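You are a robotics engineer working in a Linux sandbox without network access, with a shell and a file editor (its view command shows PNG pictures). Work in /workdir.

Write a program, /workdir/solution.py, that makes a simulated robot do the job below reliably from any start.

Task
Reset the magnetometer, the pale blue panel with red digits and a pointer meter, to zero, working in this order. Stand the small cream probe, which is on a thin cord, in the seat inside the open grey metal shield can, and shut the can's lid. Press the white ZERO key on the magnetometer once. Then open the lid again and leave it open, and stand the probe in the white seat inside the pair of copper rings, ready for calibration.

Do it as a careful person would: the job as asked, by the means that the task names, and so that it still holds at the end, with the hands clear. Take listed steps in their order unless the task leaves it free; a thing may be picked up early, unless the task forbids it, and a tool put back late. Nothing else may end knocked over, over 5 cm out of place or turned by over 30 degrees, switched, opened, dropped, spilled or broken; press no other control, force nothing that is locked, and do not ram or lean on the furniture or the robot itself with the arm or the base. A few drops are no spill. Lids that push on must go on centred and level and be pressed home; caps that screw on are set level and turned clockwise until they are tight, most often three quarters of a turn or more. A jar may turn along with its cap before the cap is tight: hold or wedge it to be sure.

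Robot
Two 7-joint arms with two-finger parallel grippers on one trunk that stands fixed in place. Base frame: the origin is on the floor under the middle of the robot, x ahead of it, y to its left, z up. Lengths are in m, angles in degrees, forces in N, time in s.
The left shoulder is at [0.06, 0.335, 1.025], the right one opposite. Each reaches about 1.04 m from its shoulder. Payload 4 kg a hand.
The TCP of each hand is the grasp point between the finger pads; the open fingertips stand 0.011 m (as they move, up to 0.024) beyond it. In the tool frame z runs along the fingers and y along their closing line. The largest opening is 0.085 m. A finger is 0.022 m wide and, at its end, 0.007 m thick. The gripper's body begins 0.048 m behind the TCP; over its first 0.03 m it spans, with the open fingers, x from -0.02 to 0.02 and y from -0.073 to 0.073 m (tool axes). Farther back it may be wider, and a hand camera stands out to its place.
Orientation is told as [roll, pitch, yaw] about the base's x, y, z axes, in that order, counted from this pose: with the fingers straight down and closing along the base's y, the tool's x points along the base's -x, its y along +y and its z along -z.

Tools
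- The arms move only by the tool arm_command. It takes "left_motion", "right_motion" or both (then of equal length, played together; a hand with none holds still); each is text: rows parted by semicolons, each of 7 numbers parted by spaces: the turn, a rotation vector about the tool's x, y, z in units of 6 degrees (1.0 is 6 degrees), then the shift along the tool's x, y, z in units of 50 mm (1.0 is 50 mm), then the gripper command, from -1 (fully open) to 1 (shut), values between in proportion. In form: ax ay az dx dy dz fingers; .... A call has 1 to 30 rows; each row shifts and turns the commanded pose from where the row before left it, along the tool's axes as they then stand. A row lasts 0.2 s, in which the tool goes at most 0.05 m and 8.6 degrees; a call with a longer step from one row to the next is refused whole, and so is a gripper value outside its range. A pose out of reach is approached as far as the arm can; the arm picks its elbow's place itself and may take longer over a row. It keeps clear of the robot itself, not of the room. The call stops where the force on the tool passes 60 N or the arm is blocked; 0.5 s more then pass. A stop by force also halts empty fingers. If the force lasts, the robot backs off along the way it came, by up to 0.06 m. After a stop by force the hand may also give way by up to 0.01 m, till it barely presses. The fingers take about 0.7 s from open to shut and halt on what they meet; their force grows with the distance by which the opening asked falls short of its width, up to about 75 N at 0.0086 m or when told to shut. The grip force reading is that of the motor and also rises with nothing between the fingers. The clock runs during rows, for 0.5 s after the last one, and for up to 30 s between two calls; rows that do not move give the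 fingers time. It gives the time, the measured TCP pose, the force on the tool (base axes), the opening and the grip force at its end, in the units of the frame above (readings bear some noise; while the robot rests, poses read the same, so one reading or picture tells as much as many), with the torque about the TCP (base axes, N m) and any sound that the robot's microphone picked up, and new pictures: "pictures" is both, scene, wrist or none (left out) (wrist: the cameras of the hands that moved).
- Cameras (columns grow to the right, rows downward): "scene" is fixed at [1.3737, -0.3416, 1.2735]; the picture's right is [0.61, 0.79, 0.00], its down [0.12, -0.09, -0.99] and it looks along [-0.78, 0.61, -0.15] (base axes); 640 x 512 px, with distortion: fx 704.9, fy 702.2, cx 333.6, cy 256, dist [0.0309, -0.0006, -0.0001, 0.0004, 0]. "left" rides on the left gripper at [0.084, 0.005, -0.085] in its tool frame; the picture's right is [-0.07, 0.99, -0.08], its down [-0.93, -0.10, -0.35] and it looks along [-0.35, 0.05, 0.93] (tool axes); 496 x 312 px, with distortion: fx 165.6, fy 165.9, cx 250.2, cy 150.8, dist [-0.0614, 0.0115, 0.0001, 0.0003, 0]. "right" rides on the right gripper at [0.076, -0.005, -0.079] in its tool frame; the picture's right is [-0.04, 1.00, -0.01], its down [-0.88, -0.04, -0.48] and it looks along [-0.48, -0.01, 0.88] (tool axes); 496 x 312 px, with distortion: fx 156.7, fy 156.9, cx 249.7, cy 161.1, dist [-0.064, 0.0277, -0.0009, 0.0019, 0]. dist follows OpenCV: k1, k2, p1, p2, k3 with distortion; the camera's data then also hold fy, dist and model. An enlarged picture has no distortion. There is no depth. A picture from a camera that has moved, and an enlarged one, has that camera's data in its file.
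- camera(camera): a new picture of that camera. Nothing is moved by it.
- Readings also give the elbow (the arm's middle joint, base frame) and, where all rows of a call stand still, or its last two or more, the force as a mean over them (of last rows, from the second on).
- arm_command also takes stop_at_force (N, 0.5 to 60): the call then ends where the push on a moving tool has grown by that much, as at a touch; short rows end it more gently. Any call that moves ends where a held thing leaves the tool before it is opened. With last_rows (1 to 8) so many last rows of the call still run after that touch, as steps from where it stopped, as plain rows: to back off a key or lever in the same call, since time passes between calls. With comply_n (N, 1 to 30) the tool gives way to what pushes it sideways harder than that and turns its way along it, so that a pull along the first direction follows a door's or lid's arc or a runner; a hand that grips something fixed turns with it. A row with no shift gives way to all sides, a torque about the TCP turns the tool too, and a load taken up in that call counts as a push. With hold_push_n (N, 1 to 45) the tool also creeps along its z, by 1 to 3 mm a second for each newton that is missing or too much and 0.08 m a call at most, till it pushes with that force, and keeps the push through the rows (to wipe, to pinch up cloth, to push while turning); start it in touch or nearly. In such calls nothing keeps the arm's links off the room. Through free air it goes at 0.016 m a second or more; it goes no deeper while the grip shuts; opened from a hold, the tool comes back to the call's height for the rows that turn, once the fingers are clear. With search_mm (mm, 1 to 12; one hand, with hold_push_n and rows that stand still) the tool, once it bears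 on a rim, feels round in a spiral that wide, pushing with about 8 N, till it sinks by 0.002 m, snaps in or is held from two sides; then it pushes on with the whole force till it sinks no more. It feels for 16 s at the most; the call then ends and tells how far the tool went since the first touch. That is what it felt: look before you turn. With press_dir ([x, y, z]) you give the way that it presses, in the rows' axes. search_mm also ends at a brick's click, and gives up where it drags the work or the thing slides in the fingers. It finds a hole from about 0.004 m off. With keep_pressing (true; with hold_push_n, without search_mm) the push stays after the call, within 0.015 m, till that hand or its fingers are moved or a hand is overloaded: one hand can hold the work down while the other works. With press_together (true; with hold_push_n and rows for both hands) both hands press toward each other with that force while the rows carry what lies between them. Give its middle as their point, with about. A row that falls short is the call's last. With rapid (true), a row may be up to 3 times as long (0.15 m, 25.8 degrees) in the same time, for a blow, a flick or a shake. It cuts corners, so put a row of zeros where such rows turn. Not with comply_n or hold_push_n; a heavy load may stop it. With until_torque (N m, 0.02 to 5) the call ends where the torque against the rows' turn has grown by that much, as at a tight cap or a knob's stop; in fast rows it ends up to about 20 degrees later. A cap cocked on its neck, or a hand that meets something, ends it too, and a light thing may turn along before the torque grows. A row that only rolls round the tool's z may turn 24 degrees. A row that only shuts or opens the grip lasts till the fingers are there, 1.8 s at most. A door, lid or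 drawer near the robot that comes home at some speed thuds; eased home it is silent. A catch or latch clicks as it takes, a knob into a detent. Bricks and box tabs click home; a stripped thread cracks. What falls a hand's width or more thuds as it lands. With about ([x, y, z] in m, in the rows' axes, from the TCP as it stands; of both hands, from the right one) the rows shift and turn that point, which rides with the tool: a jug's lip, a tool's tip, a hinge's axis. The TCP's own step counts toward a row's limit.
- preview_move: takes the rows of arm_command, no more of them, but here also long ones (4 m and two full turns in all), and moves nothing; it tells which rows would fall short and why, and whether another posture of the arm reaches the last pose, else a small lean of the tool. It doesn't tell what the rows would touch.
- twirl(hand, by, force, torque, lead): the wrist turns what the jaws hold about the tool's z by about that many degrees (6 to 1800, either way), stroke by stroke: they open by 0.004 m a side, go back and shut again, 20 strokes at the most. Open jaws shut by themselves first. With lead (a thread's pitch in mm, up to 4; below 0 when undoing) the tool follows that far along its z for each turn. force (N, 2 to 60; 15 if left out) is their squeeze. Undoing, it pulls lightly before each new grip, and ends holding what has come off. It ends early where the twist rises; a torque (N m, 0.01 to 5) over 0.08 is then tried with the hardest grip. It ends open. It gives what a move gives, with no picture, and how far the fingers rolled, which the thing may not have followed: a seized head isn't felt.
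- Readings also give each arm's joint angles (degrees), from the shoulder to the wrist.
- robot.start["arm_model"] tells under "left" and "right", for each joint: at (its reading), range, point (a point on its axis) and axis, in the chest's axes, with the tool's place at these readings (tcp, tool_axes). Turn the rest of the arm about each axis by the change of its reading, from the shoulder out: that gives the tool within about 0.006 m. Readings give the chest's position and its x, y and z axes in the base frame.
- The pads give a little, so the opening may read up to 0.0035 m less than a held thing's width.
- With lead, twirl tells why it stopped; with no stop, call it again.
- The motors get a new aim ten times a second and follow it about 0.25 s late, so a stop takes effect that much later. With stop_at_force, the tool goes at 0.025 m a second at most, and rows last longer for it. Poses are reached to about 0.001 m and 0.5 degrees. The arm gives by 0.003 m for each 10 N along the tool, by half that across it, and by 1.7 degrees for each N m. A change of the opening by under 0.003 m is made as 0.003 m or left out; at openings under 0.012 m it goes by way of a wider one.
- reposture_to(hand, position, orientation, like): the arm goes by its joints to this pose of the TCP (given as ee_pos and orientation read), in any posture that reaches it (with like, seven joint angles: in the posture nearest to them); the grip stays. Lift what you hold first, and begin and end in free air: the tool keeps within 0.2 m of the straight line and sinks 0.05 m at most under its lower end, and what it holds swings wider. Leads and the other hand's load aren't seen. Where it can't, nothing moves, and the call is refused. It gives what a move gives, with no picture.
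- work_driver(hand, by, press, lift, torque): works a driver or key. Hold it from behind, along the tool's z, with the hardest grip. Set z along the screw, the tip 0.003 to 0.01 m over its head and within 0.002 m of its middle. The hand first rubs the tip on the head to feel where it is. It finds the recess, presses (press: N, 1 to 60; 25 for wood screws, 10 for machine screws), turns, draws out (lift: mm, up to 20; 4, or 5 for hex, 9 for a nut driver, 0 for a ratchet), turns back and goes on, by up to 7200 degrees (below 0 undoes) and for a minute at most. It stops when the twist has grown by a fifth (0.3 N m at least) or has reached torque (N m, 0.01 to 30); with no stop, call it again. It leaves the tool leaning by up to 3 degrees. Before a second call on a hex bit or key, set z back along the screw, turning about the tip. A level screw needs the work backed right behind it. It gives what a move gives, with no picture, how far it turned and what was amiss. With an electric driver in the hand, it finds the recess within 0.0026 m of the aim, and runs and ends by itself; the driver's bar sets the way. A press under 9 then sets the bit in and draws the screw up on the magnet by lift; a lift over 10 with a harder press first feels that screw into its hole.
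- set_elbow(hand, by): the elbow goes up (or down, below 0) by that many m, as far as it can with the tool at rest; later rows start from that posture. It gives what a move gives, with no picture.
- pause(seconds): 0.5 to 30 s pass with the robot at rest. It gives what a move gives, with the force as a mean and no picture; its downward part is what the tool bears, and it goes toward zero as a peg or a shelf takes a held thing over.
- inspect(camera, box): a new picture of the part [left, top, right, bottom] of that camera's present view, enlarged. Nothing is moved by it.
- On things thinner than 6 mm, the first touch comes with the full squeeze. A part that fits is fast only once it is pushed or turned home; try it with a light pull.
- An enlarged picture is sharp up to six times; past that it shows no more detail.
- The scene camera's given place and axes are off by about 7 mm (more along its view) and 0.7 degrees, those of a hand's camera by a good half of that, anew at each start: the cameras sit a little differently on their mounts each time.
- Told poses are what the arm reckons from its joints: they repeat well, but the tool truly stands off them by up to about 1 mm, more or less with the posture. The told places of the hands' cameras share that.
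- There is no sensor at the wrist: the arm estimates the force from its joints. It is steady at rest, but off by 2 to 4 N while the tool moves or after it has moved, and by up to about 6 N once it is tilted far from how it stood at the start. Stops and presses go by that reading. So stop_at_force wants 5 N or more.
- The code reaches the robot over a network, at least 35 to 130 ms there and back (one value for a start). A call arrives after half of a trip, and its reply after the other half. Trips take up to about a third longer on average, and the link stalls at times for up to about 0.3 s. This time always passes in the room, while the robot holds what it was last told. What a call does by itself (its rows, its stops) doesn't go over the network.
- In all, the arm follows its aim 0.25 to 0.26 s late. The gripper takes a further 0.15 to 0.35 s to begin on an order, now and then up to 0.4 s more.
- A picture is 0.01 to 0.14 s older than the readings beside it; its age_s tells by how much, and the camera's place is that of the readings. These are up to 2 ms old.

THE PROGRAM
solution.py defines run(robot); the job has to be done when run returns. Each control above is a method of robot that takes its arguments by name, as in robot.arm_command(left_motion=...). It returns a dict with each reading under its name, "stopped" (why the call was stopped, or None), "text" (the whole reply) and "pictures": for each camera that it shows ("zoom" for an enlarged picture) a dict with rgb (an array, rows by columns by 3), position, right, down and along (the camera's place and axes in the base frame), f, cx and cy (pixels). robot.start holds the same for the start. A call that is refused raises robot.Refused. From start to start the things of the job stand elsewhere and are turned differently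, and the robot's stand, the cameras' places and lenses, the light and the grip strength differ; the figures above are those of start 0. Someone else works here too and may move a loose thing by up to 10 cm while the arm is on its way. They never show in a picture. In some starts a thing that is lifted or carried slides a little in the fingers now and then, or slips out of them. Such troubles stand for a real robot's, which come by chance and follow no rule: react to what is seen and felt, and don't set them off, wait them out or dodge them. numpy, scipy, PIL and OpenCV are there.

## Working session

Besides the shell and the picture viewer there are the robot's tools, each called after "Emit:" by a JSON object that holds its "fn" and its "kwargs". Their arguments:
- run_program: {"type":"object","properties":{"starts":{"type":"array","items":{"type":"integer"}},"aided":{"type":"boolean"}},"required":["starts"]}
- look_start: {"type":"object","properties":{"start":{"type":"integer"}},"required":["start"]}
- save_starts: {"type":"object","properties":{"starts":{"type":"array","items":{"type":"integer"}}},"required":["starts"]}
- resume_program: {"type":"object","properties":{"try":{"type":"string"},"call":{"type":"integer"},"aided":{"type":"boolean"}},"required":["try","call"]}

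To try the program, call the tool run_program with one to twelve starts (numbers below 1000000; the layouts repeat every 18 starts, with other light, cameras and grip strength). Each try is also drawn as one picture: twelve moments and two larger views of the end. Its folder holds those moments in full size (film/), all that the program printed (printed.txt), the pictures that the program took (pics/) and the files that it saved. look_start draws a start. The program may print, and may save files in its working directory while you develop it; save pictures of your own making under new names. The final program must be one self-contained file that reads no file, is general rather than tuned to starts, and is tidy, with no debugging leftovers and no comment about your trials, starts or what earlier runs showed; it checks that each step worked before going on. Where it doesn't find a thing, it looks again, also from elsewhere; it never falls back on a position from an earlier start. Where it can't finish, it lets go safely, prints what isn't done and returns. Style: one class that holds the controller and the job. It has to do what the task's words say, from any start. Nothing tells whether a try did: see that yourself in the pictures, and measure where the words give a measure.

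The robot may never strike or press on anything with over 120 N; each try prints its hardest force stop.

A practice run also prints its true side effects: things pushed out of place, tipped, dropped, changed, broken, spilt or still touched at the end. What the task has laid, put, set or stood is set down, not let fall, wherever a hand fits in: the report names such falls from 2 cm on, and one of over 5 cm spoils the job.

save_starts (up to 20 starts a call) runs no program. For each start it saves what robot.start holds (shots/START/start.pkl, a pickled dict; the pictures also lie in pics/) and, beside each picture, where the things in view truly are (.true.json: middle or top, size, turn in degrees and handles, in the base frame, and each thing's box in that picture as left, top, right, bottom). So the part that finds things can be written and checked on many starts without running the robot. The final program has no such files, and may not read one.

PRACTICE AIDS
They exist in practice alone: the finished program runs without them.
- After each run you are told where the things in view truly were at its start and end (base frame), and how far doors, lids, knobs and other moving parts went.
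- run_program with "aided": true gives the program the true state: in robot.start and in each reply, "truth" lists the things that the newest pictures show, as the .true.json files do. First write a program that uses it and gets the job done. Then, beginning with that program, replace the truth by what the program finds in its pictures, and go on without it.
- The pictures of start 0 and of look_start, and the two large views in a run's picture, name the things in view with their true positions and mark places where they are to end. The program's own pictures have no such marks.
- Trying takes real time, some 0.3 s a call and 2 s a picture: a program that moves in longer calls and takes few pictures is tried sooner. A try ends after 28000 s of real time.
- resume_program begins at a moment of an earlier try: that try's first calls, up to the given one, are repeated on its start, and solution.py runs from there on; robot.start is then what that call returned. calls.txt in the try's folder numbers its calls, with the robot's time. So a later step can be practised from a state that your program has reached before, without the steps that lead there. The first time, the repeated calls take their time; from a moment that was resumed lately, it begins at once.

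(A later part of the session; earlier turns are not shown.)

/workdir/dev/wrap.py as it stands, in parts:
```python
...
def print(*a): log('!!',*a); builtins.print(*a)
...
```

Emit:
{"fn": "run_program", "kwargs": {"starts": [4,9], "aided": true}}

```text
start 4: the program ran to its end; ended at 255 s after 153 calls; force stops 0; side effects: none; picture: runs/011_start4/film.png
truly, at the start (base frame, m): fluxgate probe middle [0.699, 0.402, 0.911], turned -42.0 degrees; shield can seat top [0.489, 0.483, 0.908], turned -42.0 degrees; shield can lid middle [0.552, 0.564, 1.011], turned to 108.9 degrees (shut 0.0, open 115.0); magnetometer zero key middle [0.602, 0.674, 0.978], slid to -0.0 (shut 0.0, open 0.002); calibration coil seat top [0.276, 0.635, 0.933], turned -42.0 degrees; radiation counter volts dial middle [0.552, 0.709, 1.2], turned to -75.0 degrees (shut -75.0, open 75.0); radiation counter count key middle [0.646, 0.634, 1.19], slid to -0.0 (shut 0.0, open 0.002); radiation counter power switch middle [0.474, 0.787, 1.19], turned to -7.0 degrees (shut -7.0, open 7.0); magnetometer coil dial middle [0.529, 0.729, 0.988], turned to -75.0 degrees (shut -75.0, open 75.0); magnetometer scale key middle [0.646, 0.634, 0.978], slid to -0.0 (shut 0.0, open 0.002)
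truly, at the end (base frame, m): fluxgate probe middle [0.276, 0.635, 0.978], turned -44.0 degrees; shield can seat top [0.489, 0.483, 0.908], turned -42.0 degrees; shield can lid middle [0.553, 0.564, 1.009], turned to 110.3 degrees (shut 0.0, open 115.0); magnetometer zero key middle [0.602, 0.674, 0.978], slid to -0.0 (shut 0.0, open 0.002); calibration coil seat top [0.276, 0.635, 0.933], turned -42.0 degrees; probe cord middle [0.484, 0.52, 0.996]; radiation counter count key middle [0.646, 0.634, 1.19], slid to -0.0 (shut 0.0, open 0.002); radiation counter volts dial middle [0.552, 0.709, 1.2], turned to -75.0 degrees (shut -75.0, open 75.0); magnetometer scale key middle [0.646, 0.634, 0.978], slid to -0.0 (shut 0.0, open 0.002)
truly, parts that move: shield can lid turns from 0 (shut) to 115 (open) degrees: 108.9 at the start, -0 to 110.5 on the way, 110.3 at the end; magnetometer zero key slides from 0 (shut) to 2 (open) mm: -0 at the start, -0 to -0 on the way, -0 at the end; radiation counter volts dial turns from -75 (shut) to 75 (open) degrees: -75 at the start, -75 to -75 on the way, -75 at the end; radiation counter count key slides from 0 (shut) to 2 (open) mm: -0 at the start, -0 to -0 on the way, -0 at the end; radiation counter power switch turns from -7 (shut) to 7 (open) degrees: -7 at the start, -7 to -7 on the way, -7 at the end; magnetometer coil dial turns from -75 (shut) to 75 (open) degrees: -75 at the start, -75 to -75 on the way, -75 at the end; magnetometer scale key slides from 0 (shut) to 2 (open) mm: -0 at the start, -0 to -0 on the way, -0 at the end; magnetometer power switch turns from -7 (shut) to 7 (open) degrees: 7 at the start, 7 to 7 on the way, 7 at the end

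start 9: the program ran to its end; ended at 136 s after 42 calls; force stops 0; side effects: none; picture: runs/011_start9/film.png
truly, at the start (base frame, m): fluxgate probe middle [0.833, -0.23, 0.912], turned -87.0 degrees; shield can lid middle [0.849, -0.012, 1.006], turned to 115.0 degrees (shut 0.0, open 115.0); magnetometer zero key middle [0.959, 0.031, 0.979], slid to -0.0 (shut 0.0, open 0.002); calibration coil seat top [0.702, 0.235, 0.934], turned -87.0 degrees
truly, at the end (base frame, m): fluxgate probe middle [0.833, -0.23, 0.912], turned -87.0 degrees; shield can seat top [0.744, -0.024, 0.909], turned -87.0 degrees; shield can lid middle [0.849, -0.012, 1.006], turned to 115.0 degrees (shut 0.0, open 115.0); magnetometer zero key middle [0.959, 0.031, 0.979], slid to -0.0 (shut 0.0, open 0.002); calibration coil seat top [0.702, 0.235, 0.934], turned -87.0 degrees; lead castle lid middle [0.744, -0.504, 0.97], turned to -0.0 degrees (shut 0.0, open 105.0)
truly, parts that move: shield can lid turns from 0 (shut) to 115 (open) degrees: 115 at the start, 115 to 115 on the way, 115 at the end; magnetometer zero key slides from 0 (shut) to 2 (open) mm: -0 at the start, -0 to -0 on the way, -0 at the end; lead castle lid turns from 0 (shut) to 105 (open) degrees: -0 at the start, -0 to -0 on the way, -0 at the end; radiation counter count key slides from 0 (shut) to 2 (open) mm: -0 at the start, -0 to -0 on the way, -0 at the end; radiation counter volts dial turns from -75 (shut) to 75 (open) degrees: -75 at the start, -75 to -75 on the way, -75 at the end; magnetometer scale key slides from 0 (shut) to 2 (open) mm: -0 at the start, -0 to -0 on the way, -0 at the end; magnetometer coil dial turns from -75 (shut) to 75 (open) degrees: -75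 at the start, -75 to -75 on the way, -75 at the end; radiation counter power switch turns from -7 (shut) to 7 (open) degrees: -7 at the start, -7 to -7 on the way, -7 at the end
Trouble: stopped in row 20 (right hand): the arm was blocked (hand on something outside); the commanded pose is now the measured one
Trouble: stopped in row 7 (right hand): the arm was blocked (hand on something outside); the commanded pose is now the measured one
Not done: finding the can, the rings and the magnetometer; seeing that the lid is open; standing the probe in the can; shutting the lid; pressing ZERO; opening the lid again; standing the probe between the rings; seeing that the lid has stayed open
```

```bash
cd /workdir && cut -c1-170 runs/011_start9/log.txt | head -40; echo; tail -n +32 runs/011_start4/log.txt | sed 's/q \[[^]]*\]//; s/  */ /g; s/the force on the tool changed by as much as was asked.*;/FORCE/' | cut -c1-170
```

```text
   #1 t8 l [-371.8 -287.4  286.1] F [-3  1  0] w85.1 q [ -1 -15   1 102  -1  58   2]   115.0
   #3 t16 r [ 298.1 -317.4  285.8] F [ 0 -1  1] w85.1 q [  0 -15   1 102  -1  59   2]   115.0
spot_coil [-258.4  -37.7   22.3] [0. 0. 1.]
spot_can [-1.8 -2.   5.3] [0. 0. 1.]
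   #5 t26 r [  -2.3 -135.5  220.3] F [0 0 0] w85.1 q [ 24  22 -24  79  42  55 -58]   115.0
007_pads 1 [  -5.  -136.3  227.5] [-103.2 -104.7  -37.8] sup 0.95 moved [ 4.1 -2.4 -6. ]
   #8 t28 r [-111.9 -139.8  221.6] F [ 1 -1  0] w85.1 q [ 38  32 -22  63  46  66 -63]   115.0
   #10 t31 r [ 107.9 -134.7  220.4] F [-1  0 -1] w85.1 q [  7  14 -25  90  32  44 -42]   115.0
spot_coil [-258.5  -35.3   24.7] [0.  0.  0.9]
spot_can [-1.9  0.1 -0.3] [0.  0.  0.9]
   #12 t42 r [ 76.5 -56.7 281.8] F [0 2 0] w85.1 q [ 13  26 -24  62  33  61 -36]   115.0
   #14 t44 r [ -83.7 -133.8  247.7] F [ 1 -1  0] w85.1 q [ 37  27 -20  69  49  61 -65]   115.0
015_CAN 2 [-1.7  0.7 -2.2] [0.  0.  0.4] sup 0.70 moved [ 0.2  0.6 -1.9]
015_LID [-1.6 53.4 59.2] [-113.1   -0.3    0.3] sup 0.66 115.0
016_CAN 1 [-12.   -9.4  -9.2] [0.  0.  0.4] sup 0.84 moved [-10.4 -10.   -7. ]
spot_magnetometer None
== attempt 0 False t 44.4
   #17 t51 r [ 298.9 -316.5  285.9] F [1 1 0] w85.1 q [  8 -16   7 102   2  58  -1]   115.0
   #18 t52 r [ 297.2 -317.6  285.5] F [1 1 0] w85.1 q [  2 -16   2 102   0  58   1]   115.0
   #19 t53 l [-503.2 -304.5  285.8] F [-2  1 -2] w85.1 q [-10 -16   8 102   4  58  -2]   115.0
   #21 t54 r [ 166.4 -335.   285.8] F [1 0 2] w85.1 q [ 10 -16  -6 102  -4  58   5]   115.0
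spot_coil [-258.5  -34.6   25.3] [ 0.   0.  -0.6]
spot_can [-1.  -5.9  8.3] [ 0.   0.  -0.6]
   #23 t70 r [-175.3 -119.9  225.5] F [ 1 -1 -1] w85.1 q [ 44  39 -25  58  63  67 -75]   115.0
   #25 t73 r [ 165.3 -143.3  223.8] F [1 2 0] w85.1 q [ -6  11 -31  94  29  42 -37]   115.0
spot_coil [-249.   -23.8 -119.8] [ 0.   0.  -0.6]
spot_can [-398.4   30.1 -136.8] [ 0.   0.  -0.6]
   #27 t91 r [-220.4 -110.5  111.3] F [ 4 -3 -1] w85.1 q [ 58  58 -14  51  80  76 -96] row 20 (right hand): the arm was blocked (hand on something outside); the   115.0
!! Trouble: stopped in row 20 (right hand): the arm was blocked (hand on something outside); the commanded pose is now the measured one
   #28 t92 r [-220.4 -110.5  111.5] F [ 4 -3  0] w85.1 q [ 58  58 -14  51  80  76 -96]   115.0
   #29 t93 r [-231.2 -144.8  128.4] F [1 1 0] w85.1 q [ 61  56 -15  53  79  78 -97]   115.0
== attempt 1 None t 92.6
   #30 t98 r [ 297.8 -317.6  287.2] F [-1  1  0] w85.1 q [ 20 -16  14 102   8  59  -6]   115.0
   #31 t99 r [ 297.6 -317.8  286. ] F [ 0  0 -1] w85.1 q [  0 -15   1 102   0  58   2]   115.0
   #32 t102 l [-243.8 -316.   285.8] F [-2  1  0] w85.1 q [  8 -16  -7 102  -6  58   6]   115.0
   #34 t103 r [ 426.7 -346.2  286. ] F [1 0 0] w85.1 q [ -9 -16   9 102   4  58  -3]   115.0
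spot_coil [-249.1  -26.8 -122.8] [0.  0.  0.9]
spot_can [ 198.6  123.4 -139.8] [0.  0.  0.9]
   #36 t126 r [-29.9 -13.2  72.8] F [ 1  0 -1] w85.1 q [ 27  43 -15  70  49  42 -62]   115.0
   #38 t128 r [-2.1 -8.4 71.9] F [0 1 1] w85.8 q [ 18  40 -18  79  47  28 -56] row 7 (right hand): the arm was blocked (hand on something outside); the c  115.0

 #35 t84 l [ 53.4 -92.4 134.2] F [ 1 -1 1] w85.1 108.9
 #37 t86 l [-54.8 -93.9 134.6] F [ 2 -2 1] w85.1 108.9
038_CAN 2 [-1.2 -1. 0.4] [-0. 0. 0.3] sup 0.83 moved [ 0.5 0.4 -0. ]
039_CAN 1 [ 1.3 -1. 1.7] [-0. 0. 0.3] sup 0.88 moved [ 2.5 -0. 1.3]
 #40 t88 l [-55.2 -93.8 134.9] F [ 2 -2 1] w44.1 108.9
 #41 t92 l [211.8 38. 89.3] F [ 0 -1 1] w44.1 108.9
043_PROBE 2 [209.6 79. -40.7] [-0.5 -0.2 5. ] sup 0.93 moved [ 0.7 -0.2 0.4] centre [209.4 79.3 4.3] true centre [210. 80.7 3. ] tilt 0
 #44 t94 l [210.1 63.7 58.6] F [ 1 -2 0] w44.1 108.9
 #45 t96 l [210. 63.1 59. ] F [ 2 -2 0] w28.0 108.9
 #46 t97 l [209.9 62.6 98.9] F [ 1 -1 -2] w28.0 108.9
 #47 t100 l [ -0.2 -18.7 144.3] F [ 1 -3 1] w28.0 108.9
049_PROBE 2 [-0.5 -0.6 44.7] [1.1 0.2 0.6] sup 0.84 moved [ 0.3 0.9 -0.2] centre [-0.3 -1.5 89.7] true centre [ 0.6 -0.9 89. ] tilt 1
 #50 t102 l [ -1.9 -16.2 136.7] F [ 0 -2 0] w28.0 108.9
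 #51 t103 l [ -1.4 -17.4 121.7] F [ 1 -3 0] w28.0 108.9
 #52 t106 l [ -0.2 -17.7 101.4] F [ 1 -2 1] w28.0 row 8 (left hand): FORCE 108.9
 #53 t107 l [ -0.2 -17.7 101.4] F [ 1 -2 1] w44.1 108.9
 #54 t108 l [ -1.2 -41.3 133.5] F [ 2 -2 0] w44.1 108.9
056_PROBE 2 [ 0.8 -2. 0.7] [ 0.2 0.3 -0.4] sup 0.95 moved [ 2. -1. 0.3] centre [ 1. -2.2 45.7] true centre [ 2. -0.9 45. ] tilt 0
== attempt 0 True t 108.0
 #57 t110 l [-60.5 -33.8 223.8] F [ 1 -3 0] w44.1 108.9
 #58 t112 l [-60.5 -33.8 223.9] F [ 1 -3 0] w85.1 108.9
 #60 t114 l [ 61. -32.1 224.4] F [ 0 -1 0] w85.1 108.9
061_LID [-1. 51.6 61.7] [-107.4 -0.2 0.2] sup 0.75 108.9
cheapest ('left', 45, 48)
 #62 t117 l [ 60.7 -32. 224.7] F [ 0 -1 0] w78.4 108.9
 #63 t119 l [ -2.1 141.3 190.7] F [ 1 -3 0] w78.4 108.9
 #64 t121 l [ -1. 121.1 167.8] F [ 1 -2 0] w78.4 108.9
 #65 t123 l [ -0.4 121.1 167.8] F [ 3 -2 1] w59.8 109.0
 #66 t124 l [ -0.1 99. 182.5] F [1 1 2] w59.8 96.7
 #67 t125 l [ -0.4 74.5 192.7] F [2 2 2] w59.8 84.4
 #68 t127 l [ -0.1 47.7 197.2] F [3 0 5] w59.8 71.8
 #69 t128 l [ -0.1 20.8 196.1] F [3 1 4] w59.8 59.3
 #70 t129 l [ -0.2 -5.1 189.2] F [-1 -2 4] w59.8 46.9
 #71 t131 l [ -0.3 -29.5 176.6] F [ 0 -2 2] w59.8 34.2
 #72 t132 l [ -0.3 -50.4 159. ] F [ 2 -1 1] w59.8 21.6
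 #73 t133 l [ -0.3 -66.8 137.4] F [ 3 -3 3] w59.8 9.0
 #74 t137 l [ -0.3 -75.1 119.8] F [4 5 9] w59.8 click -0.0
 #75 t138 l [ -0.3 -75.1 119.8] F [1 0 2] w59.8 -0.0
 #76 t139 l [ -1.5 -75.3 119.5] F [ 1 -4 0] w78.8 -0.0
 #77 t140 l [ -1.6 -97.8 131.1] F [ 2 -3 0] w78.8 -0.0
== attempt 0 False t 140.2
 #78 t142 l [ -59.6 -160.9 187.7] F [ 2 -1 0] w78.8 -0.0
 #79 t143 l [ -59.5 -160.8 187.7] F [ 2 -1 0] w85.1 -0.0
 #81 t146 l [ 61.8 -137.9 189. ] F [ 0 -1 0] w85.1 -0.0
082_LID [-1.4 50.7 61.3] [-0.8 -0. 0.3] sup 0.80 -0.0
== attempt 1 True t 145.8
cheapest ('left', 10, 46)
 #83 t150 l [ 44.9 82.4 168.2] F [ 1 -3 0] w85.1 -0.0
 #85 t152 l [-67.5 80.9 167. ] F [ 1 -2 0] w85.1 -0.0
086_KEYS 2 [-46.2 214.2 69.8] [0. 0. 0.2] sup 0.93 moved [-3.7 4.4 -9.5]
cheapest ('left', 10, 46)
 #87 t154 l [-100.8 30.6 208.9] F [ 1 -1 0] w85.1 -0.0
display 2728.836 0.0
 #89 t156 l [-100.6 30.7 208.7] F [ 1 -1 0] w0.0 -0.0
 #90 t159 l [-42.6 152.1 105.3] F [ 2 -2 2] w0.0 -0.0
 #91 t160 l [-48.1 181.3 78.7] F [ 1 -2 1] w0.0 -0.0
 #92 t164 l [-43.4 170.6 106.3] F [ 1 -1 0] w0.0 click, click -0.0
 #93 t166 l [-100.9 30.6 208.9] F [ 1 -2 0] w0.0 -0.0
 #94 t168 l [-100.6 30.7 208.9] F [ 1 -2 0] w85.1 -0.0
display 5442.757 0.9419273
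display 5419.566 0.04180914
display 5444.542 0.034358382
== attempt 0 True t 168.1
 #100 t178 l [ -61.1 -122.2 209.2] F [0 0 1] w85.1 -0.0
 #102 t180 l [ 61.4 -122.1 209.8] F [-1 -3 1] w85.1 -0.0
103_LID [-1.4 51. 61.4] [-0.8 -0. 0.3] sup 0.86 -0.0
cheapest ('left', 45, 42)
 #104 t182 l [ 61.5 -122. 209.9] F [-1 -3 1] w78.0 -0.0
 #105 t184 l [ -0.7 -97.2 132. ] F [ 1 -2 2] w78.0 -0.0
 #106 t186 l [ -0.8 -69. 120.9] F [ 1 -2 1] w78.0 -0.0
 #107 t188 l [ -0.4 -68.8 121. ] F [-8 -4 2] w59.8 0.1
 #108 t190 l [ -0.1 -56.5 139.6] F [ 1 9 -12] w59.8 11.2
 #109 t191 l [ -0.2 -56. 139.2] F [-1 -1 0] w59.8 11.2
 #110 t192 l [ -0.2 -35.8 161.4] F [-1 -2 -3] w59.8 25.8
 #111 t194 l [ -0.2 -12.5 177.1] F [-3 -4 -2] w59.8 39.7
 #112 t195 l [ -0.4 13.4 186.6] F [ 0 -4 -2] w59.8 53.2
 #113 t196 l [ -0.3 38.8 190.6] F [-3 -9 2] w59.8 66.1
 #114 t198 l [ -0.1 68.4 189.2] F [-1 -7 2] w59.8 81.6
 #115 t199 l [ -0.4 95.5 180.8] F [ 0 -6 3] w59.8 96.0
 #116 t201 l [ -0.2 120.3 165.4] F [ 1 -5 3] w59.8 110.2
 #117 t201 l [ -0.3 120.8 165. ] F [ 2 -3 3] w59.8 110.5
 #118 t203 l [ -0. 119.8 165.1] F [ 0 -2 0] w78.8 110.3
 #119 t204 l [ -1.5 142.8 189.7] F [ 1 -3 0] w78.8 110.3
== attempt 0 False t 204.1
 #120 t207 l [ 59.4 -51.5 202.9] F [ 1 -2 0] w78.8 110.3
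 #121 t208 l [ 59.3 -51.4 202.8] F [ 1 -2 0] w85.1 110.3
 #123 t210 l [-60.8 -50.9 202.9] F [ 0 -3 1] w85.1 110.3
124_LID [-1. 52.1 60.8] [-108.3 -0.2 0.2] sup 0.76 110.3
== attempt 1 True t 210.2
plan ('left', 'quarter', 0.0, 'tcp', array([ 0. , -13.6, 101.6]), 'tilt', 30.0, 'cost 0.24', '[-258.9 -34.6 25.4] [0. 0. 0.2]') cpu 3.8
 #125 t217 l [-204.5 -94.8 180.5] F [ 0 -1 1] w85.1 110.3
 #127 t219 l [-311.7 -146.2 166.3] F [ 2 -1 1] w85.1 110.3
128_COIL 2 [-261.2 -31.2 25.5] [-0. 0. 0.2] sup 0.82 moved [-2.3 3.4 0.1]
129_COIL 1 [-261.4 -32.5 24.3] [0. 0. 0.2] sup 0.78 moved [-0.2 -1.3 -1.1]
 #130 t221 l [-311.4 -145.9 166.5] F [ 2 -1 1] w44.4 110.3
 #131 t225 l [ 1.6 -35.3 137.6] F [ 1 -2 1] w44.4 110.3
133_PROBE 2 [ 1.2 -1.9 1.9] [-0.8 0.1 -0.7] sup 0.80 moved [0.4 0.1 1.3] centre [ 1.3 -1.3 46.9] true centre [ 2. -0.9 45. ] tilt 0
 #134 t228 l [ 1.1 -14.8 104.4] F [ 1 -3 1] w44.4 110.3
 #135 t229 l [ 1. -14.8 104.5] F [ 1 -2 1] w28.0 110.3
 #136 t231 l [ 0.3 -14.7 143.8] F [ 1 -2 -1] w28.0 110.3
 #137 t236 l [-260.3 -44. 171.5] F [ 0 -2 0] w28.0 110.3
139_PROBE 2 [-260.5 -30. 68.8] [0.7 0. 0. ] sup 0.80 moved [-0.2 0. -1.1] centre [-260.5 -30.5 113.8] true centre [-259.9 -28.9 113. ] tilt 1
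 #140 t238 l [-261.1 -44.2 164.4] F [ 0 -2 1] w28.0 110.3
 #141 t239 l [-261.2 -43.5 150. ] F [ 2 -2 1] w28.0 110.3
 #142 t241 l [-260.4 -43.7 129.6] F [ 1 -3 2] w28.0 row 7 (left hand): FORCE 110.3
 #143 t243 l [-261.4 -44.1 129.6] F [ 1 -3 2] w43.7 110.3
 #144 t244 l [-261.6 -63.9 164.6] F [ 1 -1 0] w43.7 110.3
146_PROBE 2 [-261.5 -31.6 25.2] [ 0.4 -0.4 -0.9] sup 0.84 moved [-0.4 -0.4 -0.3] centre [-261.9 -31.8 70.2] true centre [-260. -30.3 70. ] tilt 0
== attempt 0 True t 243.9
 #147 t248 l [-60. -31.5 223.1] F [ 0 -2 1] w43.7 110.3
 #148 t249 l [-60.2 -31.6 223.1] F [ 1 -2 0] w84.7 110.3
 #150 t251 l [ 60.6 -30.8 223. ] F [ 0 -2 0] w84.7 110.3
151_LID [-0.8 51.7 61.6] [-108.8 -0.2 0.2] sup 0.76 110.3
== attempt 0 True t 251.4
 #152 t254 l [ 62.7 -143.2 287.9] F [ 0 -2 -2] w84.7 110.3
 #153 t256 l [ 62.8 -142.8 286.6] F [ 1 -2 0] w84.7 110.3
== attempt 0 None t 255.5
```

View /workdir/runs/011_start9/film.png

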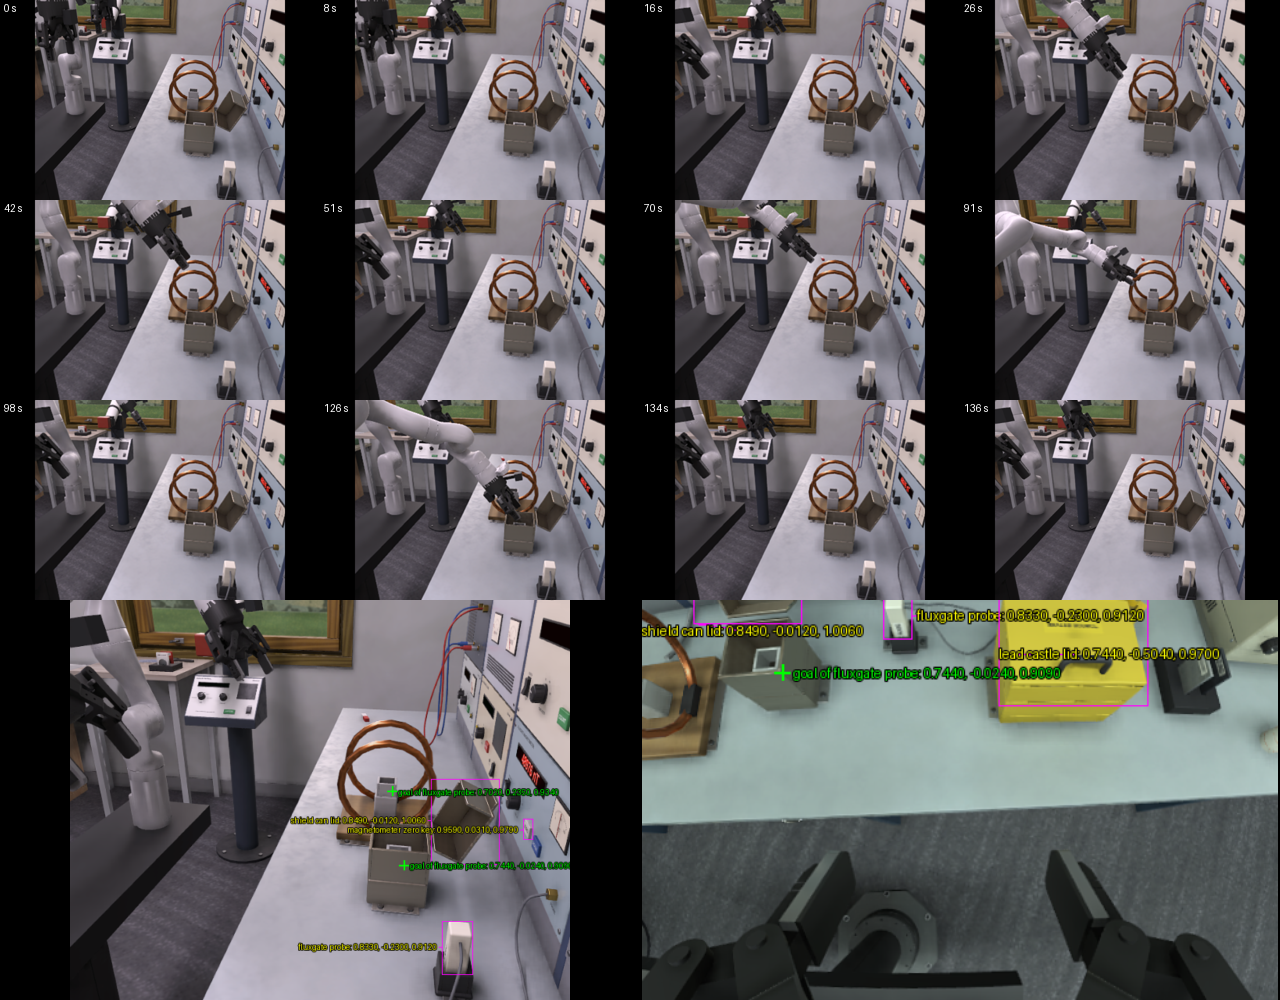

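```bash
cd /workdir && cat > solution.py <<'E'
import numpy as np
from scipy.spatial.transform import Rotation as Rot
def run(robot):
    s=robot.start;R=Rot.from_euler('xyz',s['left_orientation'],degrees=True).as_matrix()@np.diag([-1,1,-1])
    v=np.array([np.sin(np.radians(42)),np.cos(np.radians(42)),0]);tot=0
    for d in [8]+[1.5]*8+[-1.5]*8:
        tot+=d;x=R.T@v*d/50
        r=robot.arm_command(left_motion='0 0 0 %f %f %f 1'%tuple(x),pictures='wrist');t=r['truth'];t=t['things'] if isinstance(t,dict) else t
        print(tot,[k['now'] for k in t if 'zero key' in k['name']],round(v@r['left_force'],1),r['text'].partition('heard:')[2].partition('\n')[0])
E
```

```text
(no output)
```

Emit:
{"fn": "resume_program", "kwargs": {"try": "011_start4", "call": 91, "aided": true}}

```text
start 4: the program ran to its end; ended at 174 s after 17 calls; force stops 0; side effects: the hand isn't clear of magnetometer zero; picture: runs/012_start4/film.png
truly, at the start (base frame, m): fluxgate probe middle [0.699, 0.402, 0.911], turned -42.0 degrees; shield can seat top [0.489, 0.483, 0.908], turned -42.0 degrees; shield can lid middle [0.552, 0.564, 1.011], turned to 108.9 degrees (shut 0.0, open 115.0); magnetometer zero key middle [0.602, 0.674, 0.978], slid to -0.0 (shut 0.0, open 0.002); calibration coil seat top [0.276, 0.635, 0.933], turned -42.0 degrees; radiation counter volts dial middle [0.552, 0.709, 1.2], turned to -75.0 degrees (shut -75.0, open 75.0); radiation counter count key middle [0.646, 0.634, 1.19], slid to -0.0 (shut 0.0, open 0.002); radiation counter power switch middle [0.474, 0.787, 1.19], turned to -7.0 degrees (shut -7.0, open 7.0); magnetometer coil dial middle [0.529, 0.729, 0.988], turned to -75.0 degrees (shut -75.0, open 75.0);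 magnetometer scale key middle [0.646, 0.634, 0.978], slid to -0.0 (shut 0.0, open 0.002)
truly, at the end (base frame, m): fluxgate probe middle [0.49, 0.482, 0.953], turned -43.0 degrees; shield can lid middle [0.482, 0.486, 1.005], turned to -0.0 degrees (shut 0.0, open 115.0); magnetometer zero key middle [0.602, 0.674, 0.978], slid to -0.0 (shut 0.0, open 0.002); magnetometer scale key middle [0.646, 0.634, 0.978], slid to -0.0 (shut 0.0, open 0.002); magnetometer coil dial middle [0.529, 0.729, 0.988], turned to -75.0 degrees (shut -75.0, open 75.0); magnetometer power switch middle [0.466, 0.793, 0.978], turned to 7.0 degrees (shut -7.0, open 7.0); radiation counter count key middle [0.646, 0.634, 1.19], slid to -0.0 (shut 0.0, open 0.002); radiation counter volts dial middle [0.552, 0.709, 1.2], turned to -75.0 degrees (shut -75.0, open 75.0); probe cord middle [0.648, 0.426, 0.895]; radiation counter power switch middle [0.474, 0.787, 1.19], turned to -7.0 degrees (shut -7.0, open 7.0); ionosonde power switch middle [0.348, 0.901, 0.957], turned to -7.0 degrees (shut -7.0, open 7.0); ionosonde sweep key middle [0.268, 0.976, 0.978], slid to -0.0 (shut 0.0, open 0.002)
truly, parts that move: shield can lid turns from 0 (shut) to 115 (open) degrees: 108.9 at the start, -0 to 109 on the way, -0 at the end; magnetometer zero key slides from 0 (shut) to 2 (open) mm: -0 at the start, -0 to 2 on the way, -0 at the end; radiation counter volts dial turns from -75 (shut) to 75 (open) degrees: -75 at the start, -75 to -75 on the way, -75 at the end; radiation counter count key slides from 0 (shut) to 2 (open) mm: -0 at the start, -0 to -0 on the way, -0 at the end; radiation counter power switch turns from -7 (shut) to 7 (open) degrees: -7 at the start, -7 to -7 on the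 way, -7 at the end; magnetometer coil dial turns from -75 (shut) to 75 (open) degrees: -75 at the start, -75 to -75 on the way, -75 at the end; magnetometer scale key slides from 0 (shut) to 2 (open) mm: -0 at the start, -0 to -0 on the way, -0 at the end; magnetometer power switch turns from -7 (shut) to 7 (open) degrees: 7 at the start, 7 to 7 on the way, 7 at the end
8 [-0.0] -2.3 
9.5 [-0.0] -3.0 
11.0 [0.001] -5.4  click
12.5 [0.0017] -5.3 
14.0 [0.002] -6.8 
15.5 [0.002] -10.6 
17.0 [0.002] -13.1 
18.5 [0.002] -17.5 
20.0 [0.002] -21.2 
18.5 [0.002] -17.0 
17.0 [0.002] -13.9 
15.5 [0.002] -11.9 
14.0 [0.002] -8.3 
12.5 [0.0018] -6.0 
11.0 [0.001] -4.6 
9.5 [-0.0] -1.6 
8.0 [-0.0] -0.3
```

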